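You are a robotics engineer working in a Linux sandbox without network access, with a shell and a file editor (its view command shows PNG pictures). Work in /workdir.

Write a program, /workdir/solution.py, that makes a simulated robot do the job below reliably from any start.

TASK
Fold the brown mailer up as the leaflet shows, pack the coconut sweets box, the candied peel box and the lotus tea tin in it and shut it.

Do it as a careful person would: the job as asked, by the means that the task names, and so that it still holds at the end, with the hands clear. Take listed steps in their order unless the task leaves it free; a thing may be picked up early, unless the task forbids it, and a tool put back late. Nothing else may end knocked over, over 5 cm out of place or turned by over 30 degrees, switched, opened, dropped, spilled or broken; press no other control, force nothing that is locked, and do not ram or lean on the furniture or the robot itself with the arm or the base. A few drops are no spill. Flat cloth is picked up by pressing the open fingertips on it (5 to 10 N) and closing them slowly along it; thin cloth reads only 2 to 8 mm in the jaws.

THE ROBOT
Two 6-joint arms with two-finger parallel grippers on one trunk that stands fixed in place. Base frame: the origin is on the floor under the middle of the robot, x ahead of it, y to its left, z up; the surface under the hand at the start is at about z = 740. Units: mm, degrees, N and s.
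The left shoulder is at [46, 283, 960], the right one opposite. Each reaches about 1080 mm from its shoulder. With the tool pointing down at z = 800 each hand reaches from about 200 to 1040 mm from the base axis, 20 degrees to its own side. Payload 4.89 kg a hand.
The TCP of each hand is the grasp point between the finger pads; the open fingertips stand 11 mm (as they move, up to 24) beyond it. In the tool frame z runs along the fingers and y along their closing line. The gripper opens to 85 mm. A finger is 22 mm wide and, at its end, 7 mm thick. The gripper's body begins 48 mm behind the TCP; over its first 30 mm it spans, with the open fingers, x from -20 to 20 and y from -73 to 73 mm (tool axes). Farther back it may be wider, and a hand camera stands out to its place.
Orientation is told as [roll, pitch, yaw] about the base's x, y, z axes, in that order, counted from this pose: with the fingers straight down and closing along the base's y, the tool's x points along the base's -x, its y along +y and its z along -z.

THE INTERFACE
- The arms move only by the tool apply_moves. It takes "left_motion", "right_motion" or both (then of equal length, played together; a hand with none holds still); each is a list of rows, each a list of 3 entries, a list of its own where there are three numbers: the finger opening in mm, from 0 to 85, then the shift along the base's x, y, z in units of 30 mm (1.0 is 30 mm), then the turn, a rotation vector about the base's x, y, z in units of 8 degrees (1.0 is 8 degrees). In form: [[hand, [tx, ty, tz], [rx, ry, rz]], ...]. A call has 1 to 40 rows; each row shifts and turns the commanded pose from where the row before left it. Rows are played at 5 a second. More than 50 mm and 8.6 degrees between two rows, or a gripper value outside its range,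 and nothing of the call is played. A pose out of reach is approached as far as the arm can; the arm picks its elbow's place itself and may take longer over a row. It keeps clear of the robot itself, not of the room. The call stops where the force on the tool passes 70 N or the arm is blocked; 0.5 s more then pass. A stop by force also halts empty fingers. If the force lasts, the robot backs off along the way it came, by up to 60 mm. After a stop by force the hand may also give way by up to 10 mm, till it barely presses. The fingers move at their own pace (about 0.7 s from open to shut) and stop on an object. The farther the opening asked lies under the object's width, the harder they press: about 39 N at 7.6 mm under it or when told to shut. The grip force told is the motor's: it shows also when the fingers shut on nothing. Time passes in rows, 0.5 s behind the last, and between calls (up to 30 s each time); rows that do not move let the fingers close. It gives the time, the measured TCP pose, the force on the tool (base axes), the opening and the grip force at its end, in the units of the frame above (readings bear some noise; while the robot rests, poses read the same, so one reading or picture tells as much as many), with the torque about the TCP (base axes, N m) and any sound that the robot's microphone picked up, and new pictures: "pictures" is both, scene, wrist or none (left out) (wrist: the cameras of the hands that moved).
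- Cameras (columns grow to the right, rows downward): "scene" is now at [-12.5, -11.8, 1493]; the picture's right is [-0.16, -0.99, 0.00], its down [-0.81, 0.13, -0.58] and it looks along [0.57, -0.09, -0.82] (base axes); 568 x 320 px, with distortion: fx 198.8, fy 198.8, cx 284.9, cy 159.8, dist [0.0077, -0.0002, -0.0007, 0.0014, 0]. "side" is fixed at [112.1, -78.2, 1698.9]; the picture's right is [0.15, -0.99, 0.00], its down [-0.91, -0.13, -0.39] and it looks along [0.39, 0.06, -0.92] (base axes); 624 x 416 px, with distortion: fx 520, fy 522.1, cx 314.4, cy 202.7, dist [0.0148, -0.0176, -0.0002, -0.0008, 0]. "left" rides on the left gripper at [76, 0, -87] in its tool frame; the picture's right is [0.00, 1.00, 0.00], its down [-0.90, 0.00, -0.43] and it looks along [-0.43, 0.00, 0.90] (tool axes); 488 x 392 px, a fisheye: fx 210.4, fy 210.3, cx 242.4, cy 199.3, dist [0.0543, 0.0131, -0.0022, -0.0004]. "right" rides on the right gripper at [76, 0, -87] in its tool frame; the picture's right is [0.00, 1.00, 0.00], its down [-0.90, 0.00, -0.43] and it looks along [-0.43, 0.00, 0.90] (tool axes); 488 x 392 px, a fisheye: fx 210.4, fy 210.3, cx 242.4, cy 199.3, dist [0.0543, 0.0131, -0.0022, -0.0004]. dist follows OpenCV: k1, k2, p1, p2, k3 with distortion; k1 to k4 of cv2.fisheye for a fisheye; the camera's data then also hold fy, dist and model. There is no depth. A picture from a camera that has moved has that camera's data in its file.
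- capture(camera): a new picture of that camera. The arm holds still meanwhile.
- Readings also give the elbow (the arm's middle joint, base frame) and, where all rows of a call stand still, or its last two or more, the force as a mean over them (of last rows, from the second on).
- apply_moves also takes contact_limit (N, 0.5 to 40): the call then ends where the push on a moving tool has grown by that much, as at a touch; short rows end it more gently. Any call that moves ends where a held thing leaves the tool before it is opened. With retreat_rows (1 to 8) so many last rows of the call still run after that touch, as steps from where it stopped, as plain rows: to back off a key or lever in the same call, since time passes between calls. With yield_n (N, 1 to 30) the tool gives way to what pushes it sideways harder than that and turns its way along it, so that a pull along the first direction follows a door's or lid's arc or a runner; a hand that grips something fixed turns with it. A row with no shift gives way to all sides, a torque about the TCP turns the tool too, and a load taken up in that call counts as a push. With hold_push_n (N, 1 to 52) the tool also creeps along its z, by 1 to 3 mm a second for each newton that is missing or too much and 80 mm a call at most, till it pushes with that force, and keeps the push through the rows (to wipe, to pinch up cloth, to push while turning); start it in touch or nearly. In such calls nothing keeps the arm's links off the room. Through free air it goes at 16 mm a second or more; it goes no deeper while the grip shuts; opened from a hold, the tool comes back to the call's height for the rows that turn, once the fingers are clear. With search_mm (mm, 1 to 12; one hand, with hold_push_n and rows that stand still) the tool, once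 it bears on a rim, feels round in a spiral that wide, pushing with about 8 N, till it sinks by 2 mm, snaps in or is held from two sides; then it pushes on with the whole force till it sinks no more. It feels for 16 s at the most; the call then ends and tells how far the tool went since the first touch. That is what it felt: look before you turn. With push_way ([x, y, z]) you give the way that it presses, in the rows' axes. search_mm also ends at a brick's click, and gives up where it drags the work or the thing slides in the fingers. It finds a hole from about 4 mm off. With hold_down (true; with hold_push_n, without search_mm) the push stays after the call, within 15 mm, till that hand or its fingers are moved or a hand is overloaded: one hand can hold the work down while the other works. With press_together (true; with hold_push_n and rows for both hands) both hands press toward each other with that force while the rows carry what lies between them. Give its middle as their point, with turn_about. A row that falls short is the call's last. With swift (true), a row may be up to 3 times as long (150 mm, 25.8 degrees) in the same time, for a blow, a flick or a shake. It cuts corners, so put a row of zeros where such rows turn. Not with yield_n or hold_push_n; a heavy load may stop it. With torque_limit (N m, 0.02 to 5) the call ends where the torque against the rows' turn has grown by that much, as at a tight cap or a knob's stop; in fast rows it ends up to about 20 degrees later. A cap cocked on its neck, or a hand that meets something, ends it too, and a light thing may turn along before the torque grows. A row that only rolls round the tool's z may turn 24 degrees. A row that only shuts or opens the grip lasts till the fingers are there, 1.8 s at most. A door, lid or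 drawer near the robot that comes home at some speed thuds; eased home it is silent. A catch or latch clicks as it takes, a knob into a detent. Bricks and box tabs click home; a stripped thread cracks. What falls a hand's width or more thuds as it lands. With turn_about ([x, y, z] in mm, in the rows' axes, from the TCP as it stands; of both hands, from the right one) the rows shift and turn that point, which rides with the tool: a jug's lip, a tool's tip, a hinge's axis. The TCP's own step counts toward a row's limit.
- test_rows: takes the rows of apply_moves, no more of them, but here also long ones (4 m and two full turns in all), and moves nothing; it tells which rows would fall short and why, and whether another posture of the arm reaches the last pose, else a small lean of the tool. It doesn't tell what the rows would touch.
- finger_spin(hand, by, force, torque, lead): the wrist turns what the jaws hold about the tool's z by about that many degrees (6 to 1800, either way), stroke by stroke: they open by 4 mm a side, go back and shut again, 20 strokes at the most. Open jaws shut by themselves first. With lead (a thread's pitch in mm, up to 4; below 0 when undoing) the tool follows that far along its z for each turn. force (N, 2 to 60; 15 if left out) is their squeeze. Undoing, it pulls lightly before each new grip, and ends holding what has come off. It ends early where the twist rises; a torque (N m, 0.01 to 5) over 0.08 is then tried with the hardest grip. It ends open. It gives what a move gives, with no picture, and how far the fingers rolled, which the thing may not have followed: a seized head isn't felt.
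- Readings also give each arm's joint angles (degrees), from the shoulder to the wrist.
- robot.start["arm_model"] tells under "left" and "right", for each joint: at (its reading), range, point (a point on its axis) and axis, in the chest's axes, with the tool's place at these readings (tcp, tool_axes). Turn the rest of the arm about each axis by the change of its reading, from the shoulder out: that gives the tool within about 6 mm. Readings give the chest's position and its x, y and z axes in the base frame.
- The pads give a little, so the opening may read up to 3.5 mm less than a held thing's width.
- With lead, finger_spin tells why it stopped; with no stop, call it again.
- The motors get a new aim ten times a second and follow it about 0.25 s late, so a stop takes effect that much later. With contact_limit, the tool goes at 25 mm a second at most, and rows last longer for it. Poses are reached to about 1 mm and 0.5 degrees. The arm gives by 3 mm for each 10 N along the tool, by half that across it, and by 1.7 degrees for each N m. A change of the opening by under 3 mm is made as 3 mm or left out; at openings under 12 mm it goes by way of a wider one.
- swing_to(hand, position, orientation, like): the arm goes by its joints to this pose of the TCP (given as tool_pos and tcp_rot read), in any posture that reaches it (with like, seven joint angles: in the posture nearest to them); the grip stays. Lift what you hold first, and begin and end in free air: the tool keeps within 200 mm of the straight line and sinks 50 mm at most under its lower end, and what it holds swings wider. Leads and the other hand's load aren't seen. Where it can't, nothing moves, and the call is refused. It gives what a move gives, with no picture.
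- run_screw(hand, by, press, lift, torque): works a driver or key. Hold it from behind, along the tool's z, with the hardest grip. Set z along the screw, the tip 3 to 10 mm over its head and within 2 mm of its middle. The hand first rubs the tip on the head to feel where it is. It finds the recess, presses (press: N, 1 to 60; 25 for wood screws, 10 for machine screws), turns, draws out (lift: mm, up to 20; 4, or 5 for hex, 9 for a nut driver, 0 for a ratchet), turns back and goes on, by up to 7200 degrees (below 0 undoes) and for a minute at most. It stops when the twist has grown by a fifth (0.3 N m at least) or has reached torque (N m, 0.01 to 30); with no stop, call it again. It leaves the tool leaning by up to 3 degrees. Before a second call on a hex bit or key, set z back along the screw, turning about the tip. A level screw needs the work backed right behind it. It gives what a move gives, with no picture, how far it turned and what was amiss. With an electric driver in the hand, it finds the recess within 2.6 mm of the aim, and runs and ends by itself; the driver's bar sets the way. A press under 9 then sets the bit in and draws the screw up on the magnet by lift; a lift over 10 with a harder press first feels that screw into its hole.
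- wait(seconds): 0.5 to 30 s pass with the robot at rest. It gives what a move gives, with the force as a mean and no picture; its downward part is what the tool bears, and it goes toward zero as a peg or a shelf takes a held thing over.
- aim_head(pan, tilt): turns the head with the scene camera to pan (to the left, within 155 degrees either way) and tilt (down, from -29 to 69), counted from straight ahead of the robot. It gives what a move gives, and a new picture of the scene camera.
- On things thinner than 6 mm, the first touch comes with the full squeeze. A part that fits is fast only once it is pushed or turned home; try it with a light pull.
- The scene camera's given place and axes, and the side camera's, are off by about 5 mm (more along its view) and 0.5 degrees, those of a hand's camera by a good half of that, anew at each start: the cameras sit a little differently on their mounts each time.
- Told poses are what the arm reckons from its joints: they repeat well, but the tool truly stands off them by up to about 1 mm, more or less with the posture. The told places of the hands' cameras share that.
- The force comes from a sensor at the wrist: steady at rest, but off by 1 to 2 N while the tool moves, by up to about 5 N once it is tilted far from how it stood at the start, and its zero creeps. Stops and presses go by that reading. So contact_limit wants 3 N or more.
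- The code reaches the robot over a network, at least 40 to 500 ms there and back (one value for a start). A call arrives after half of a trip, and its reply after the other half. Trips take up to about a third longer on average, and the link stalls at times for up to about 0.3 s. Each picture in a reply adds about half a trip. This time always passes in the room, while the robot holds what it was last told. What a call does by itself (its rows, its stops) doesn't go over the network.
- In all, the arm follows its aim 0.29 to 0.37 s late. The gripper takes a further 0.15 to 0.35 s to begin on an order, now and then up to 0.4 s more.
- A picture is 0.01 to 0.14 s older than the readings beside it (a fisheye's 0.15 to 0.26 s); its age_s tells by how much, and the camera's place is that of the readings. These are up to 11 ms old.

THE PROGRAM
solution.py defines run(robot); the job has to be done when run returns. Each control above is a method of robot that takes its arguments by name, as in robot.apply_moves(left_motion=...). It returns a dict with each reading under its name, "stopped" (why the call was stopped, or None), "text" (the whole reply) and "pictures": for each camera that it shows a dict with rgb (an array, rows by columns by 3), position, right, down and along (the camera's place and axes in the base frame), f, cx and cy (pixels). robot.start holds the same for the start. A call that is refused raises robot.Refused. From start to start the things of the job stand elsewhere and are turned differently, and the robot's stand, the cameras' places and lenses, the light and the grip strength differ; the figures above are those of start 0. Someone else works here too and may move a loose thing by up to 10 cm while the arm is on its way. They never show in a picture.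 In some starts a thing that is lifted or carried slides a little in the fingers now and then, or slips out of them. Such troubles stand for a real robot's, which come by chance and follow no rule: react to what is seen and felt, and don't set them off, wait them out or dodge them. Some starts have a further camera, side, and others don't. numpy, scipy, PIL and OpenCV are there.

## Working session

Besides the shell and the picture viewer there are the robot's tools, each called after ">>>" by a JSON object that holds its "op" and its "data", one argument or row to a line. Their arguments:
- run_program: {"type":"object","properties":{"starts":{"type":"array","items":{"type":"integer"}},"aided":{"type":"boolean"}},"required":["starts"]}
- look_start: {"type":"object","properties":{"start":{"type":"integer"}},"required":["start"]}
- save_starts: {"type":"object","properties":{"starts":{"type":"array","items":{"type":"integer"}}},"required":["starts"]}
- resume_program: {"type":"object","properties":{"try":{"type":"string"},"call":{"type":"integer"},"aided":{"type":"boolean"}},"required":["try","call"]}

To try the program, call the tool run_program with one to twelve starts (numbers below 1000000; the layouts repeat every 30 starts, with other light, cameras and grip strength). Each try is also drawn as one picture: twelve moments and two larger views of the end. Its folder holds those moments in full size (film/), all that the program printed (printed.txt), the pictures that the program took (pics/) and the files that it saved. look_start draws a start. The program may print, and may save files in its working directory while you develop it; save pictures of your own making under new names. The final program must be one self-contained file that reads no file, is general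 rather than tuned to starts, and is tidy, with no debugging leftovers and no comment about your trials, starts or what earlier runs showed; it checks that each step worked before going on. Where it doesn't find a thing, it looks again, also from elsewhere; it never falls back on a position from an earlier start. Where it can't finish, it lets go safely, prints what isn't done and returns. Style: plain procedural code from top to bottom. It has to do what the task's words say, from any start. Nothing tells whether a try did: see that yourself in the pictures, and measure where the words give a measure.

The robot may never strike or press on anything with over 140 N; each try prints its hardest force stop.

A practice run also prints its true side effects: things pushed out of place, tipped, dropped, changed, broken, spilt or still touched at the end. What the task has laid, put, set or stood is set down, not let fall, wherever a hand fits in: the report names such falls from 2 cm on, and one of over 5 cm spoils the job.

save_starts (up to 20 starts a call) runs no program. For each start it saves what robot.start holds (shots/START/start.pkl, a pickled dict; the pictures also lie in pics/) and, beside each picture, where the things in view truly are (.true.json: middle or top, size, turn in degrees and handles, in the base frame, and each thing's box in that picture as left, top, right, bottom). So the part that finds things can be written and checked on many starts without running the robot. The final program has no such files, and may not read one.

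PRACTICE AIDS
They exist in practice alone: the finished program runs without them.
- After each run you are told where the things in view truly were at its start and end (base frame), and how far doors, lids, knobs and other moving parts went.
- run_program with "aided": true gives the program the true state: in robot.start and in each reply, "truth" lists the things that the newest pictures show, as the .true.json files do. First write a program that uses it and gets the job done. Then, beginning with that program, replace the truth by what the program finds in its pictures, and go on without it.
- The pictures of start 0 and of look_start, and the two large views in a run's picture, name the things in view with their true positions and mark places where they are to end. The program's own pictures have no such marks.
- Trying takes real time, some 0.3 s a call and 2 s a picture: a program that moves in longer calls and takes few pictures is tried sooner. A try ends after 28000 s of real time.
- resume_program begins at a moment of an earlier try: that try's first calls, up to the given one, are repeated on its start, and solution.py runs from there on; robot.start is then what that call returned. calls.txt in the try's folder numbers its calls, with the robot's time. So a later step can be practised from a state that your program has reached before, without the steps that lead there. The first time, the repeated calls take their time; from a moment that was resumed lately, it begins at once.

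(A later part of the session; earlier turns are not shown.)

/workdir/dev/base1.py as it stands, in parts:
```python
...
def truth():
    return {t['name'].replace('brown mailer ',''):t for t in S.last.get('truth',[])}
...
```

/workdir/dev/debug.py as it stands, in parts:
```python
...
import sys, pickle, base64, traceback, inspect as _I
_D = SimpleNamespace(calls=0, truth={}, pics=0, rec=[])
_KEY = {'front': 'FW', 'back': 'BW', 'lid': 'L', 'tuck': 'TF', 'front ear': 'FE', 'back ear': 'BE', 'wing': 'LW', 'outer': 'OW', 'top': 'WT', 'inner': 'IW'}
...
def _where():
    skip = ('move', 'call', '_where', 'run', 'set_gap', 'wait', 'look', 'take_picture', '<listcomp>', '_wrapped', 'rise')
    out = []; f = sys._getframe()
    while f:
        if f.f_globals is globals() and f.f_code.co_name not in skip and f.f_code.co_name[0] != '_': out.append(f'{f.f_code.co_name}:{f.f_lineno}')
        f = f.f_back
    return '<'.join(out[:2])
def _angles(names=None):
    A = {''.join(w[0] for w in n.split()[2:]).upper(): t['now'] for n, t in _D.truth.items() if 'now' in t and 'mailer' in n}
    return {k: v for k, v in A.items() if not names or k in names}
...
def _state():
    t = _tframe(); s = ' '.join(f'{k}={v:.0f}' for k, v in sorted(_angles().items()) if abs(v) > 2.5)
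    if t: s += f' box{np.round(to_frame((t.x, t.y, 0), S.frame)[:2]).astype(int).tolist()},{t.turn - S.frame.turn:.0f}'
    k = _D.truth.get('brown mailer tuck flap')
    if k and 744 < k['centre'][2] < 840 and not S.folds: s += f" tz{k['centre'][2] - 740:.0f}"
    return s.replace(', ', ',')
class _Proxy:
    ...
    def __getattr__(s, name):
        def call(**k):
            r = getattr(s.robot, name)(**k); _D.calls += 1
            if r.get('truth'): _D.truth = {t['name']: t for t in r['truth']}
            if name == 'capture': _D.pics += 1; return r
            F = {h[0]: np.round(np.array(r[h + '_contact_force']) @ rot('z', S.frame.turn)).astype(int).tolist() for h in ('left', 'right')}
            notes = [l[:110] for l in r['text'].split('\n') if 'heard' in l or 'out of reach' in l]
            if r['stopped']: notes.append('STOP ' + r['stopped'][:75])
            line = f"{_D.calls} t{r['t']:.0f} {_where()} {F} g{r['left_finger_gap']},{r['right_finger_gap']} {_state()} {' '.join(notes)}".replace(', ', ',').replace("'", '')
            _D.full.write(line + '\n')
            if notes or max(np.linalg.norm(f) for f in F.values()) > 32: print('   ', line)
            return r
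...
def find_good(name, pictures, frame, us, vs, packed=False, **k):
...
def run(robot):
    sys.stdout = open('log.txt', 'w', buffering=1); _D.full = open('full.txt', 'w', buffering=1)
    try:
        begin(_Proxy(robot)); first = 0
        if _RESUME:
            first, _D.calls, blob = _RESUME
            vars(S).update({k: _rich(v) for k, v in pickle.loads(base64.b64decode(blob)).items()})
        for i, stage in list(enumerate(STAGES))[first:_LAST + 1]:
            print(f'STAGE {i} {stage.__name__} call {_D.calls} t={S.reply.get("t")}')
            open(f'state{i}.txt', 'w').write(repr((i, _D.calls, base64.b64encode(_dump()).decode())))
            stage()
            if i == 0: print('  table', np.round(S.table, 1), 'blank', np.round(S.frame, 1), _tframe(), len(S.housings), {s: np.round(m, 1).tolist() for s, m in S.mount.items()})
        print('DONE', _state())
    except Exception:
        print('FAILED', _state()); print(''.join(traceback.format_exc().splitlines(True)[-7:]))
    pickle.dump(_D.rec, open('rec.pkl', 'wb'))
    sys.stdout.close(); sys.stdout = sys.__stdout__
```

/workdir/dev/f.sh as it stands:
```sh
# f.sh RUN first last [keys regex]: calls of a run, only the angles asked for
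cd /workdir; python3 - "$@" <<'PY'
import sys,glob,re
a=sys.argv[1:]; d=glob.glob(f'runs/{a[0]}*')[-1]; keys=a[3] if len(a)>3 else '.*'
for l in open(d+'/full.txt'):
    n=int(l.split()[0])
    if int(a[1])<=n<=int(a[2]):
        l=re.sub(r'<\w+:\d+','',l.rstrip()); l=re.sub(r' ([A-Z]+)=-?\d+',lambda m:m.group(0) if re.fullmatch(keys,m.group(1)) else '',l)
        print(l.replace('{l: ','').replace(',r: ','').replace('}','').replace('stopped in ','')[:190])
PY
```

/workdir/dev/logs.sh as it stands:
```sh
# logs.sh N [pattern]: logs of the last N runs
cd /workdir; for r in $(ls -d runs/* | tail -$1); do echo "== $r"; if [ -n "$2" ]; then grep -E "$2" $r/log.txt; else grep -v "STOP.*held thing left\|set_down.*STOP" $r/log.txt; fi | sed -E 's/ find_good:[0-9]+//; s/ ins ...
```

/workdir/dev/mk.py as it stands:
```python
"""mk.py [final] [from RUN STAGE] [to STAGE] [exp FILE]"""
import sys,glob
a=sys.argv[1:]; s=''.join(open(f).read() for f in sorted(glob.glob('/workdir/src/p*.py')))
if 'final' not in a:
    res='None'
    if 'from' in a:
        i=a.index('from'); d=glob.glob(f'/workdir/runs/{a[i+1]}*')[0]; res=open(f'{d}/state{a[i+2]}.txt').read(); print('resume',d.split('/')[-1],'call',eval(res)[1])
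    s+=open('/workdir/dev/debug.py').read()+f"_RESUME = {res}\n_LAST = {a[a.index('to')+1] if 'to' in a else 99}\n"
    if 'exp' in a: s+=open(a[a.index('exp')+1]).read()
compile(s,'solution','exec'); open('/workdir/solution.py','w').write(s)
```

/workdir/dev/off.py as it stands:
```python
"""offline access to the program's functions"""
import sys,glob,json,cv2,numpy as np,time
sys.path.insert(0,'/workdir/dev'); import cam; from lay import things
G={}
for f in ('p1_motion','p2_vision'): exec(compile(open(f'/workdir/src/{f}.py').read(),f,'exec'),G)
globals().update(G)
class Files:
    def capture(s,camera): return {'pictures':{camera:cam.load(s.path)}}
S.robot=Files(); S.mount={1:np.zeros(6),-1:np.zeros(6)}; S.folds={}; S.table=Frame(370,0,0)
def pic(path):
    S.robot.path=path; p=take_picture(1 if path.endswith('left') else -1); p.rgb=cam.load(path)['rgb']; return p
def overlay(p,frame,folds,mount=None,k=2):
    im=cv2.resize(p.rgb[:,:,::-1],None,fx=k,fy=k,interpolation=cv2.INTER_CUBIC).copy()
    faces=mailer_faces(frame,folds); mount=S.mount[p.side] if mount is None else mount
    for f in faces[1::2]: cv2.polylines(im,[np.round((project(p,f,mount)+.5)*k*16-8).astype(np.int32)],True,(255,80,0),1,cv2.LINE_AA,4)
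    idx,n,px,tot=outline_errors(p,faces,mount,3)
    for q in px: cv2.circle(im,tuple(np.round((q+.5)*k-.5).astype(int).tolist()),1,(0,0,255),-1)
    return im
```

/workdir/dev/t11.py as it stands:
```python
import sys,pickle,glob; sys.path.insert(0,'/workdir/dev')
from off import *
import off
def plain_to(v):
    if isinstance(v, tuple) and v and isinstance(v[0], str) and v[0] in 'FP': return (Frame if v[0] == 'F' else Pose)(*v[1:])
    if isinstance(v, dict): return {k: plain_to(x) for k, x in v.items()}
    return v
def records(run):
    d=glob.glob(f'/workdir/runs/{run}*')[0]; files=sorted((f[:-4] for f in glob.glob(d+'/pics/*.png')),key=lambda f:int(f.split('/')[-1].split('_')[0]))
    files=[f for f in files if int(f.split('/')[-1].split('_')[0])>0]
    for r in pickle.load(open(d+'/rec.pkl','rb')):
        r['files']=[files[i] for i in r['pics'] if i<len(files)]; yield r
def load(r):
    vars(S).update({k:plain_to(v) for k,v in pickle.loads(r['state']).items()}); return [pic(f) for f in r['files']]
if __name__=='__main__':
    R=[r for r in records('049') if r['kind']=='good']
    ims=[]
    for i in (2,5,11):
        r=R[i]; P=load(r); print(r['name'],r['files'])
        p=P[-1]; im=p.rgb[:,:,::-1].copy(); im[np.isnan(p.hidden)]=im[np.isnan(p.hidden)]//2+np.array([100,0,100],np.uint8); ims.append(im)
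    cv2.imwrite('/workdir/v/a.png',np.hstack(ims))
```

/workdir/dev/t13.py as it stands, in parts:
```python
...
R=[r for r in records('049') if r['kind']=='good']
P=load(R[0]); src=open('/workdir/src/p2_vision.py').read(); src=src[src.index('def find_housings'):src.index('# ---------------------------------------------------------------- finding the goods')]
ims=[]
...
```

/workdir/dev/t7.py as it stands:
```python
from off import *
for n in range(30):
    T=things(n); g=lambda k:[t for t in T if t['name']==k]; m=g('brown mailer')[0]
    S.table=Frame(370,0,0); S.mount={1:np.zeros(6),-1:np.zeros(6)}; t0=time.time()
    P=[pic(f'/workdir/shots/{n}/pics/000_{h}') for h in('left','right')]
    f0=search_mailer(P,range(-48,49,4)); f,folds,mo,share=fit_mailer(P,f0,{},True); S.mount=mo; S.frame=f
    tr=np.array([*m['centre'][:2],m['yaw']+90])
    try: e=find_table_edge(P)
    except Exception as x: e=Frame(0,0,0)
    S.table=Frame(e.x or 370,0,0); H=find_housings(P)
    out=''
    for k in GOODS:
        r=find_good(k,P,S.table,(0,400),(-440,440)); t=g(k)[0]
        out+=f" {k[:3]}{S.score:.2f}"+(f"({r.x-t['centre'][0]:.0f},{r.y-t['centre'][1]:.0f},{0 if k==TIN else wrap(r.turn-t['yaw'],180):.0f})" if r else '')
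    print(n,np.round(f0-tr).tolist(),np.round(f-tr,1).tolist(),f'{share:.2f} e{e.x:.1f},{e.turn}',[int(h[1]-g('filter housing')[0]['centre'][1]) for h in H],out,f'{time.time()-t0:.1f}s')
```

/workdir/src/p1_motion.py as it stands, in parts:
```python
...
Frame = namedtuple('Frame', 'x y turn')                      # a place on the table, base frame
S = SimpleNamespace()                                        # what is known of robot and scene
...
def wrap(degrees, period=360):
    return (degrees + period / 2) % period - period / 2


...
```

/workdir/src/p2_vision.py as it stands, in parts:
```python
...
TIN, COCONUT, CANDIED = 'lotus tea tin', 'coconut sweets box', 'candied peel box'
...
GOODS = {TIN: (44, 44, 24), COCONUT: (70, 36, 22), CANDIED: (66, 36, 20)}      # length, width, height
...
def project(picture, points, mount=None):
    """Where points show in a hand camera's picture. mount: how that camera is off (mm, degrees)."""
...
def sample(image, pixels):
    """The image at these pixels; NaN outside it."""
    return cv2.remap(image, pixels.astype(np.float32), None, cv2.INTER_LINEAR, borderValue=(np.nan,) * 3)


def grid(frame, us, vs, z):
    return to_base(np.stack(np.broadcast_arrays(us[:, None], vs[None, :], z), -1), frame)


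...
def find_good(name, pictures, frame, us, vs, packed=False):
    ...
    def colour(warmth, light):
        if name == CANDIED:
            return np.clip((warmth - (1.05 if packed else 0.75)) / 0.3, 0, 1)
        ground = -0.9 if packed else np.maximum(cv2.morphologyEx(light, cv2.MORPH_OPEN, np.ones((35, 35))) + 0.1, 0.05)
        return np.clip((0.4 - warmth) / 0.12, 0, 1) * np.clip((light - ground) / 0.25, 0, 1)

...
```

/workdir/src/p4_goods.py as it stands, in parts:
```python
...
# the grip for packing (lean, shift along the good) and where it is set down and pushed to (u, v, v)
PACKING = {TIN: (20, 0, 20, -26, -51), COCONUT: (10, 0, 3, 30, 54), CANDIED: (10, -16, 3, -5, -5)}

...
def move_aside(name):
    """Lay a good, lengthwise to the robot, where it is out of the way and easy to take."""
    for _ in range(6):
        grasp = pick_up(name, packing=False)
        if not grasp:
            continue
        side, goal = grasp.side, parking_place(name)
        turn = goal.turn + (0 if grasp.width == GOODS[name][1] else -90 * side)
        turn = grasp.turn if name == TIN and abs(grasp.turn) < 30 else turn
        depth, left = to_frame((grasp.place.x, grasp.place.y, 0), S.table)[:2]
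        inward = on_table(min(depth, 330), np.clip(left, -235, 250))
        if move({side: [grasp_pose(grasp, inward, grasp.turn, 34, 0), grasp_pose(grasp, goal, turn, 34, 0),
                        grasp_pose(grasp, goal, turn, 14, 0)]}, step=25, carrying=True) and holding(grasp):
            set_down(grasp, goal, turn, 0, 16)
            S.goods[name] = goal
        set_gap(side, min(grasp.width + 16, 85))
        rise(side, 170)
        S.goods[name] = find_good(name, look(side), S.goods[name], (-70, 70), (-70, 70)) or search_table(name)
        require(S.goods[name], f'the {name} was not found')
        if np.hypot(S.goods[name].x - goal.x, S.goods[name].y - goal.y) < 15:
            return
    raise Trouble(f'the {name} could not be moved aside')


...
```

View /workdir/runs/053_start4/film.png

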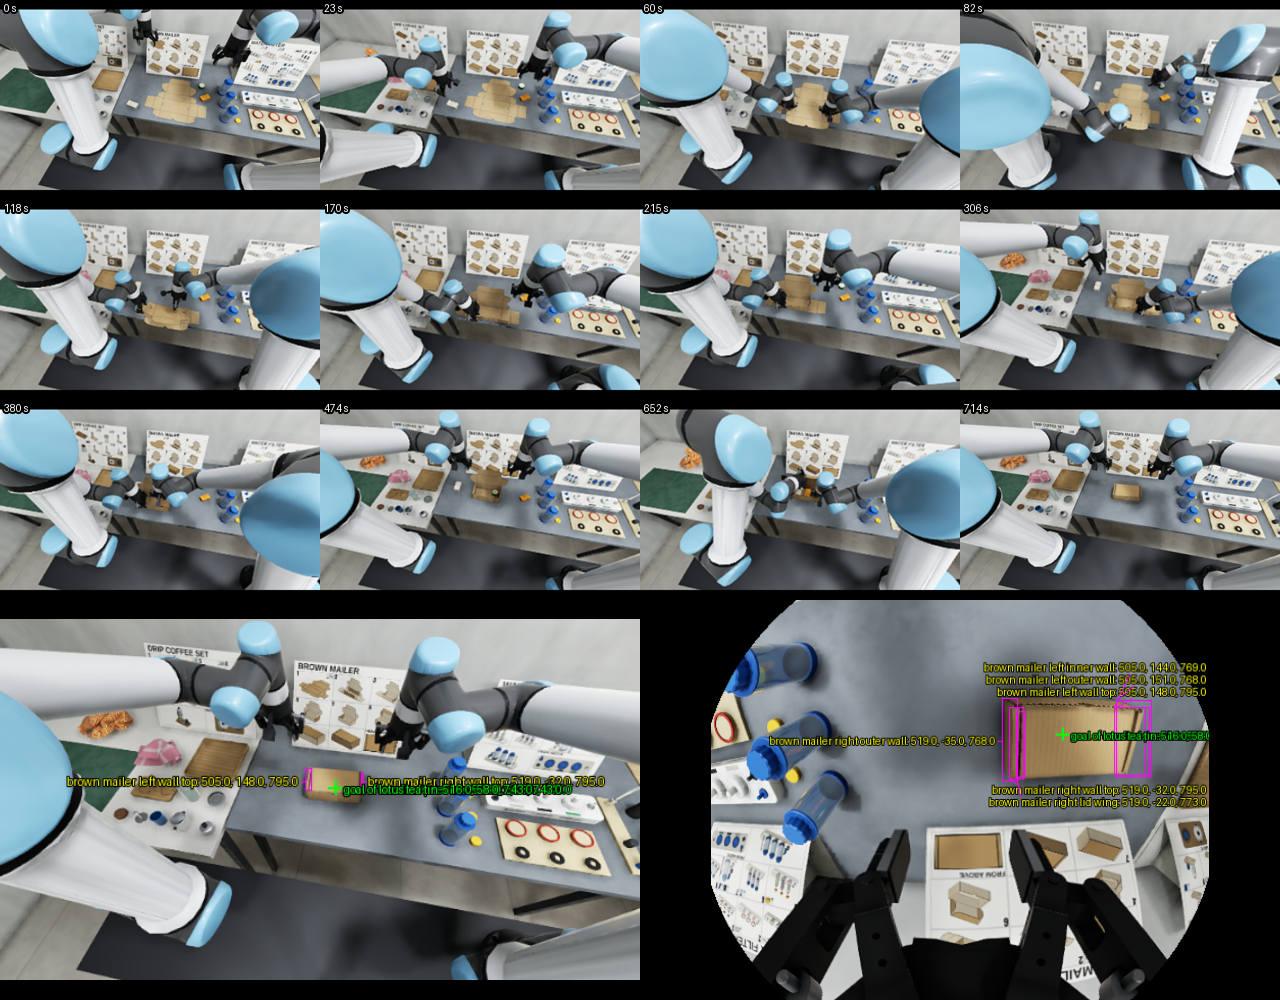

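```bash
cd /workdir && sh dev/f.sh 053_start4 305 336 'BW|L|TF|.LW'; sh dev/f.sh 053_start3 343 349 'BW|L|TF|.LW'; grep -A22 "STAGE 6" runs/053_start5/log.txt | cut -c1-150 | sed -E 's/ find_good:[0-9]+//; s/ inspect:[0-9]+//; s/ tilt0//'; grep -E "look" runs/053_start4/log.txt | tail -4; ls runs/053_start4 runs/053_start4/film; cat runs/053_start4/printed.txt | head
```

```text
305 t630 hold_side_wall:749 [-1,0,0][-2,0,0] g60.1,9.7 BW=90 LLW=94 RLW=96 box[0,0],1
306 t634 crease_tuck_flap:766 [-1,0,-1][-2,0,-1] g34.1,9.7 BW=90 LLW=94 RLW=96 box[0,0],-0
307 t635 crease_tuck_flap:767 [-1,0,0][-2,0,-1] g34.1,9.7 BW=90 LLW=94 RLW=96 box[0,0],-0
308 t637 crease_tuck_flap:768 [-1,0,0][-2,0,-1] g2.9,9.7 BW=90 LLW=94 RLW=96 box[0,0],-0
309 t641 crease_tuck_flap:769 [-5,1,-1][1,1,0] g3.3,9.7 BW=88 L=-3 LLW=94 RLW=96 TF=80 box[1,0],-0
310 t644 crease_tuck_flap:770 [-5,0,2][2,1,0] g3.3,9.7 BW=86 L=-17 LLW=94 RLW=96 TF=98 box[1,0],-0
311 t650 crease_tuck_flap:771 [-4,0,2][1,1,0] g3.3,9.7 BW=86 L=-18 LLW=94 RLW=96 TF=98 box[1,0],-0
312 t652 crease_tuck_flap:772 [-1,-2,2][-1,1,0] g3.3,9.7 BW=91 LLW=94 RLW=96 TF=59 box[1,0],-0
313 t654 crease_tuck_flap:773 [-2,0,-3][-1,1,-1] g29.9,9.7 BW=91 L=-4 LLW=94 RLW=96 TF=56 box[1,0],-0
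314 t658 crease_tuck_flap:775 [-1,0,-1][-2,1,0] g29.9,9.7 BW=91 L=-4 LLW=94 RLW=96 TF=56 box[1,0],-0
315 t659 release_side_wall:753 [-1,0,-1][-1,0,0] g29.9,33.7 BW=91 L=-4 LLW=94 RLW=96 TF=56 box[1,0],-0
316 t660 release_side_wall:754 [-1,0,-1][-1,0,-1] g29.9,33.7 BW=91 L=-4 LLW=94 RLW=96 TF=56 box[1,0],-0
317 t664 inspect:508 [-1,0,0][-1,0,0] g60.1,59.6 L=-4 LLW=94 RLW=96 TF=56 box[1,0],-0
318 t665 find_mailer:482 [-1,0,0][-1,0,-1] g60.1,59.6 L=-4 LLW=94 RLW=96 TF=56 box[1,0],-0
321 t671 shut_lid:792 [-1,2,-3][0,1,-1] g46.0,0.0 BW=91 L=-4 LLW=94 RLW=96 TF=56 box[0,-1],0
322 t673 shut_lid:794 [-1,2,-3][-1,1,1] g46.0,0.0 BW=91 L=-4 LLW=94 RLW=96 TF=56 box[0,-1],0 STOP row 8 (right hand): the force on the tool changed by as much as
323 t674 shut_lid:795 [0,1,-3][-2,0,7] g46.0,0.0 BW=91 L=-4 LLW=94 RLW=96 TF=56 box[0,-1],0
324 t678 shut_lid:796 [-1,3,2][-1,0,7] g46.9,0.0 BW=91 LLW=94 RLW=96 TF=118 box[0,-1],0
325 t682 shut_lid:797 [3,1,2][-2,0,7] g48.0,0.0 L=51 LLW=94 RLW=96 TF=116 box[-1,-1],0
326 t685 shut_lid:798 [5,2,8][-3,0,7] g73.9,0.0 L=49 LLW=94 RLW=96 TF=112 box[-2,0],1
327 t687 shut_lid:800 [2,2,9][-3,0,7] g73.7,0.0 L=67 LLW=94 RLW=96 TF=118 box[-2,0],1
328 t691 shut_lid:801 [1,1,2][0,1,-1] g72.8,0.0 BW=91 L=72 LLW=94 RLW=96 TF=102 box[0,-1],5
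329 t694 shut_lid:802 [0,1,7][0,2,-2] g73.3,0.0 BW=91 L=92 LLW=91 RLW=96 TF=88 box[0,-1],5
330 t695 shut_lid:803 [3,0,14][0,1,-2] g74.8,0.0 BW=91 L=92 LLW=91 RLW=95 TF=88 box[0,-1],5
331 t704 shut_lid:804 [4,0,13][0,1,-2] g75.2,0.0 BW=91 L=91 LLW=91 RLW=95 TF=88 box[0,-1],5
332 t708 shut_lid:805 [0,0,-1][0,1,-2] g72.4,0.0 L=91 LLW=91 TF=88 box[0,-1],5
333 t712 inspect:508 [0,0,-1][-1,1,-1] g60.5,60.7 LLW=91 RLW=95 box[0,-1],5
334 t713 find_mailer:482 [0,0,-1][-1,1,-1] g60.5,60.7 LLW=91 RLW=95 box[0,-1],5
343 t685 shut_lid:803 [4,1,14][-3,2,-2] g74.9,0.0 BW=91 L=92 LLW=93 RLW=94 TF=88 box[1,0],6
344 t693 shut_lid:804 [5,1,13][-3,3,-2] g74.9,0.0 BW=91 L=91 LLW=93 RLW=94 TF=88 box[1,0],6
345 t697 shut_lid:805 [1,0,0][-3,3,-2] g72.5,0.0 BW=91 L=91 LLW=93 TF=88 box[1,0],6
346 t701 inspect:508 [0,0,-1][-2,1,-1] g60.5,60.5 LLW=93 RLW=94 box[1,0],6
347 t702 find_mailer:482 [0,0,-1][-2,1,0] g60.5,60.5 LLW=93 RLW=94 box[1,0],6
STAGE 6 pack_goods call 232 t=417.2
  lotu 236 sc0.95 at[346,-227],0 err(1.0,1.9,0) z12
    242 t438 set_down:921<pack:1021 {l: [0,-1,-1],r: [0,0,1]} g60.0,43.5 BW=89 FW=90 LBE=89 LIW=90 RBE=89 RFE=89 RIW=88 ROW=90 RWT=92 box[1,-1],0 STOP
  lotu 253 sc0.87 at[19,-51],-0 err(-1.3,2.9,0) z15
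  cand 253 sc0.64 at[-29,-24],-88 err(-180.2,267.0,-83) z10
  look 258 sh0.93 moved(0.2,-0.0,0.0) err(-1.0,0.9,-0.1) L=0/1 TF=1/1 LLW=-1/-1 RLW=-2/0
  coco 262 sc0.96 at[241,200],0 err(0.0,-0.6,0) z11
    268 t477 set_down:921<pack:1021 {l: [0,0,0],r: [0,-1,0]} g36.0,60.9 BW=89 FW=90 LBE=89 LFE=89 LIW=90 LOW=90 LWT=90 RIW=88 RWT=92 box[1,-1],0 STOP 
  lotu 279 sc0.87 at[20,-54],-0 err(0.4,-0.1,0) z15
  coco 279 sc0.92 at[6,57],-8 err(0.6,-0.1,-2) z14
  look 284 sh0.93 moved(-0.1,0.1,-0.1) err(-1.1,1.0,-0.2) L=-0/1 TF=1/1 LLW=-1/-1 RLW=-2/0
  cand 288 sc0.97 at[276,-285],-6 err(-0.6,0.7,-1) z10
    293 t513 move_aside:967<pack:1009 {l: [0,0,-1],r: [0,0,0]} g60.0,66.4 LOW=90 LWT=90 RBE=89 ROW=90 RWT=92 box[1,-1],0 right hand out of reach,appro
    294 t514 set_down:921<move_aside:969 {l: [0,0,0],r: [0,0,0]} g60.0,66.4 LOW=90 LWT=90 RBE=89 ROW=90 RWT=92 box[1,-1],0 right hand out of reach,app
  cand 298 sc0.95 at[273,-242],88 err(1.0,1.4,-2) z10
  cand 302 sc0.96 at[271,-239],-90 err(-0.9,3.5,0) z10
    308 t538 set_down:921<pack:1021 {l: [-1,0,0],r: [0,0,1]} g60.0,36.0 BW=89 FW=90 LFE=89 LIW=90 LWT=90 RBE=89 RFE=89 RIW=88 ROW=90 RWT=92 box[1,0],0
  lotu 315 sc0.87 at[19,-51],-0 err(-1.2,2.9,0) z15
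  coco 315 sc0.94 at[4,59],-6 err(-1.9,1.5,-0) z14
  cand 315 sc0.63 at[9,-3],-12 err(2.4,2.0,-12) z13
  look 320 sh0.97 moved(0.3,0.2,0.1) err(-0.8,0.2,-0.1) L=0/1 TF=1/1 LLW=-1/-1 RLW=-2/0
STAGE 7 fold_wings call 320 t=550.9
  look 332 sh0.98 moved(-0.5,0.5,-0.3) err(-1.3,0.6,-0.4) LLW=96/93 L=0/0 TF=-0/0 RLW=-2/0
  look 290 inspect:510 sh0.92 moved(0.4,0.1,-0.1) err(0.8,0.7,-0.5) LLW=94/94 L=-0/0 TF=-0/0 RLW=-1/0
  look 302 inspect:510 sh0.92 moved(0.4,-0.5,-0.1) err(0.2,0.2,-0.6) LLW=93/94 RLW=97/96 L=-0/-0 TF=0/0
  look 320 inspect:510 sh1.00 moved(0.8,0.6,-0.5) err(-0.1,0.7,-0.0) LLW=92/94 RLW=95/96 TF=56/56 L=-3/-4
  look 336 inspect:510 sh1.00 moved(0.3,-0.2,5.4) err(0.2,0.5,0.4) TF=86 L=90
runs/053_start4:
calls.txt
film
film.png
full.txt
log.txt
pics
printed.txt
rec.pkl
solution.py
state0.txt
state1.txt
state2.txt
state3.txt
state4.txt
state5.txt
state6.txt
state7.txt
state8.txt
state9.txt

runs/053_start4/film:
00_0s.png
01_23s.png
02_60s.png
03_82s.png
04_118s.png
05_170s.png
06_215s.png
07_306s.png
08_380s.png
09_474s.png
10_652s.png
11_714s.png
```

```bash
cd /workdir/dev && cat > t14.py <<'EOF'
from t11 import *
ims=[]
for run in sys.argv[1:]:
    R=[r for r in records(run) if r['kind']=='good' and r['args'][3] and r['name']==CANDIED]
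    for r in (R[0],R[-1]):
        P=load(r); p=P[0]; pts=grid(S.frame,np.arange(-60.,60,.75),np.arange(-100.,100,.75),23); px=project(p,pts)
        rgb=np.nan_to_num(sample(p.rgb.astype(np.float32),px))[:,:,::-1]
        w=np.nan_to_num(sample(p.warmth+p.hidden,px)); l=np.nan_to_num(sample(p.light,px))
        g=lambda a:np.repeat(np.clip(a,0,1)[:,:,None]*255,3,2)
        ims.append(np.vstack([rgb,g(w/2.5),g((l+2)/3)])[:, ::-1])
cv2.imwrite('/workdir/v/a.png',np.hstack(ims).astype(np.uint8))
EOF
python3 t14.py 053_start3 053_start4 053_start5
```

```text
(no output)
```

View /workdir/v/a.png

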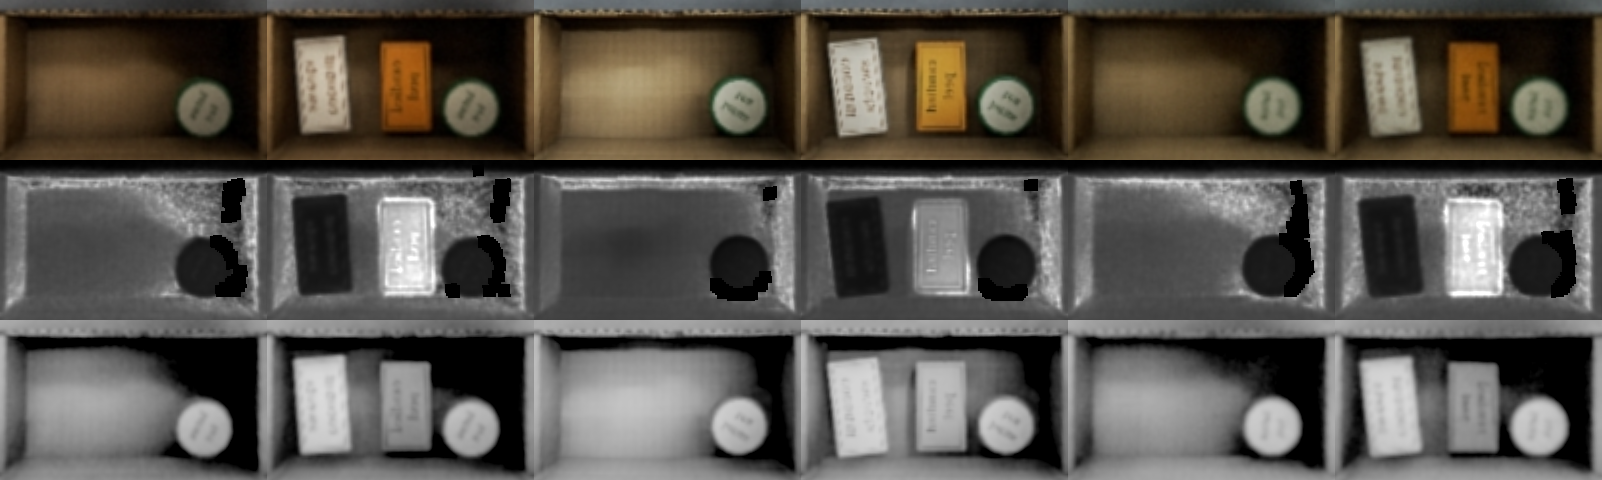

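```bash
cd /workdir && python3 - <<'EOF'
p='src/p2_vision.py'; s=open(p).read()
s=s.replace("return np.clip((warmth - (1.05 if packed else 0.75)) / 0.3, 0, 1)","return np.clip((warmth + 0.6 * np.minimum(light, 0) - 0.72) / 0.25, 0, 1)      # shadows look warm too")
open(p,'w').write(s)
p='src/p4_goods.py'; s=open(p).read()
s=s.replace("(0 if grasp.width == GOODS[name][1] else -90 * side)","(0 if grasp.width == GOODS[name][1] else np.copysign(90, grasp.turn))")
s=s.replace("COCONUT: (10, 0, 3, 30, 54)","COCONUT: (10, 0, 3, 30, 49)")
open(p,'w').write(s)
p='dev/debug.py'; s=open(p).read()
s=s.replace("""            if name == 'capture': _D.pics += 1; return r
""","""            for n, t in _D.truth.items():
                if n in GOODS or n == 'brown mailer':
                    c = np.array(t['centre']); o = _D.last.get(n); _D.last[n] = c
                    far = min(np.linalg.norm(c - r[h + '_tool_pos']) for h in ('left', 'right')) if 'left_tool_pos' in r else 999
                    if o is not None and np.linalg.norm(c - o) > 25 and 'slide_blank' not in _where() and 'carry' not in _where() and (n == 'brown mailer' or far > 45):
                        print('    0 MOVED', _D.calls, _where(), n[:7], np.round(c - o).tolist(), 'tilt', t.get('tilt'))
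            if name == 'capture': _D.pics += 1; return r
""").replace("pics=0, rec=[])","pics=0, rec=[], last={})")
s=s.replace("""            if notes or max(""","""            dull = all('heard: click' in n or ('left the tool' in n and 'pack' not in line and 'pick' not in line and 'aside' not in line) or ('changed by as much' in n and ('set_down' in line or 'shut_lid' in line)) for n in notes)
            if not dull or max(""")
s=s.replace("> 32: print","> 38: print")
s=s.replace("print('DONE', _state())","print('DONE', _state(), 'LID', _D.lid)").replace("last={})","last={}, lid=None)")
s=s.replace("            F = {h[0]","            if 'L' in _angles(): _D.lid = (_angles()['L'], _angles().get('TF'))\n            F = {h[0]")
open(p,'w').write(s)
EOF
cd dev; cat > t15.py <<'EOF'
from t11 import *
for run in sys.argv[1:]:
    out=[]
    for r in records(run):
        if r['kind']!='good' or r['name']!=CANDIED: continue
        P=load(r); a=r['args']; f=find_good(r['name'],P,Frame(*a[0]),*a[1:]); t=r['truth'].get(r['name'])
        out.append(f"{'P' if a[3] else 'T'}{S.score:.2f}"+(f"({f.x-t['centre'][0]:.0f},{f.y-t['centre'][1]:.0f},{wrap(f.turn-t['yaw'],180):.0f})" if f and t else ''))
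    print(run,*out)
EOF
python3 t15.py 053_start3 053_start4 053_start5; python3 t7.py | grep -o "can[0-9.]*([^)]*)\|can[0-9.]*\|coc[0-9.]*([^)]*)\|lot[0-9.]*([^)]*)" | tr '\n' ' '; cd ..; python3 dev/mk.py
```

```text
053_start3 T0.84(-0,2,0) T0.95(-1,0,2) T0.96(-1,0,-1) P0.00 P0.00 T0.97(-2,1,1) P0.86(-1,0,1)
053_start4 T0.86(2,3,-1) P0.01 P0.00 T0.96(-1,1,1) P0.90(1,1,1)
053_start5 T0.83(-4,3,1) P0.01 P0.02 T0.97(-1,1,-1) T0.95(-0,1,-2) T0.96(-1,2,0) P0.84(1,0,2)
lot0.95(-2,-0,0) coc0.96(-5,-1,-1) can0.86(-2,-2,1) lot0.93(1,0,0) coc0.92(-2,-2,-1) can0.95(1,0,0) lot0.97(1,-0,0) coc0.97(-1,-0,0) can0.86(2,0,1) lot0.95(2,2,0) coc0.98(-1,2,0) can0.83(2,2,2) lot0.93(-1,0,0) coc0.70(68,134,-80) can0.96(-3,0,-1) lot0.97(-1,-2,0) coc0.93(-1,-3,1) can0.85(-2,-1,1) lot0.93(2,0,0) coc0.82(1,-2,1) can0.81(3,2,-2) lot0.96(-1,4,0) coc0.90(-1,2,1) can0.87(-1,6,1) lot0.95(3,-2,0) coc0.97(2,-1,1) can0.83(4,-2,0) lot0.97(-1,-2,0) coc0.84(-0,-4,0) can0.86(-1,-0,2) lot0.88(-2,1,0) coc0.94(-3,-0,-2) can0.05 can lot0.95(-2,2,0) coc0.97(-3,0,0) can0.82(-3,2,2) lot0.96(1,0,0) coc0.86(-2,0,1) can0.96(1,1,0) lot0.96(0,-0,0) coc0.92(-1,-2,1) can0.92(-2,2,1) lot0.93(1,-0,0) coc0.84(-0,1,1) can0.85(-1,2,2) lot0.95(-3,0,0) coc0.90(-1,-2,1) can0.85(-4,2,2) lot0.97(-1,0,0) coc0.97(-2,1,0) can0.28 lot0.85(1,0,0) coc0.96(-1,0,-1) can0.84(-1,2,1) lot0.95(1,0,0) coc0.98(-0,0,0) can0.79(-0,6,-2) lot0.96(2,-2,0) coc0.84(0,-3,-1) can0.84(0,-0,2) lot0.96(0,0,0) coc0.86(-1,1,0) can0.95(2,-2,0) lot0.96(-3,0,0) coc0.98(-2,-2,0) can0.97(-0,-1,-1) lot0.96(1,-1,0) coc0.68(5,-3,0) can0.95(0,1,0) lot0.96(-2,-2,0) coc0.90(-4,-3,1) can0.85(-1,-2,0) lot0.96(1,-4,0) coc0.81(2,-4,-1) can0.87(1,-2,0) lot0.96(1,-2,0) coc0.91(2,-2,1) can0.76(-10,1,2) lot0.95(-3,2,0) coc0.89(-2,0,1) can0.85(-2,2,0) lot0.96(1,-0,0) coc0.82(0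,-1,-1) can0.96(2,0,-2) lot0.92(2,-1,0) coc0.90(2,-2,2) can0.81(0,-2,0) p2_vision:228: RuntimeWarning: invalid value encountered in scalar divide
```

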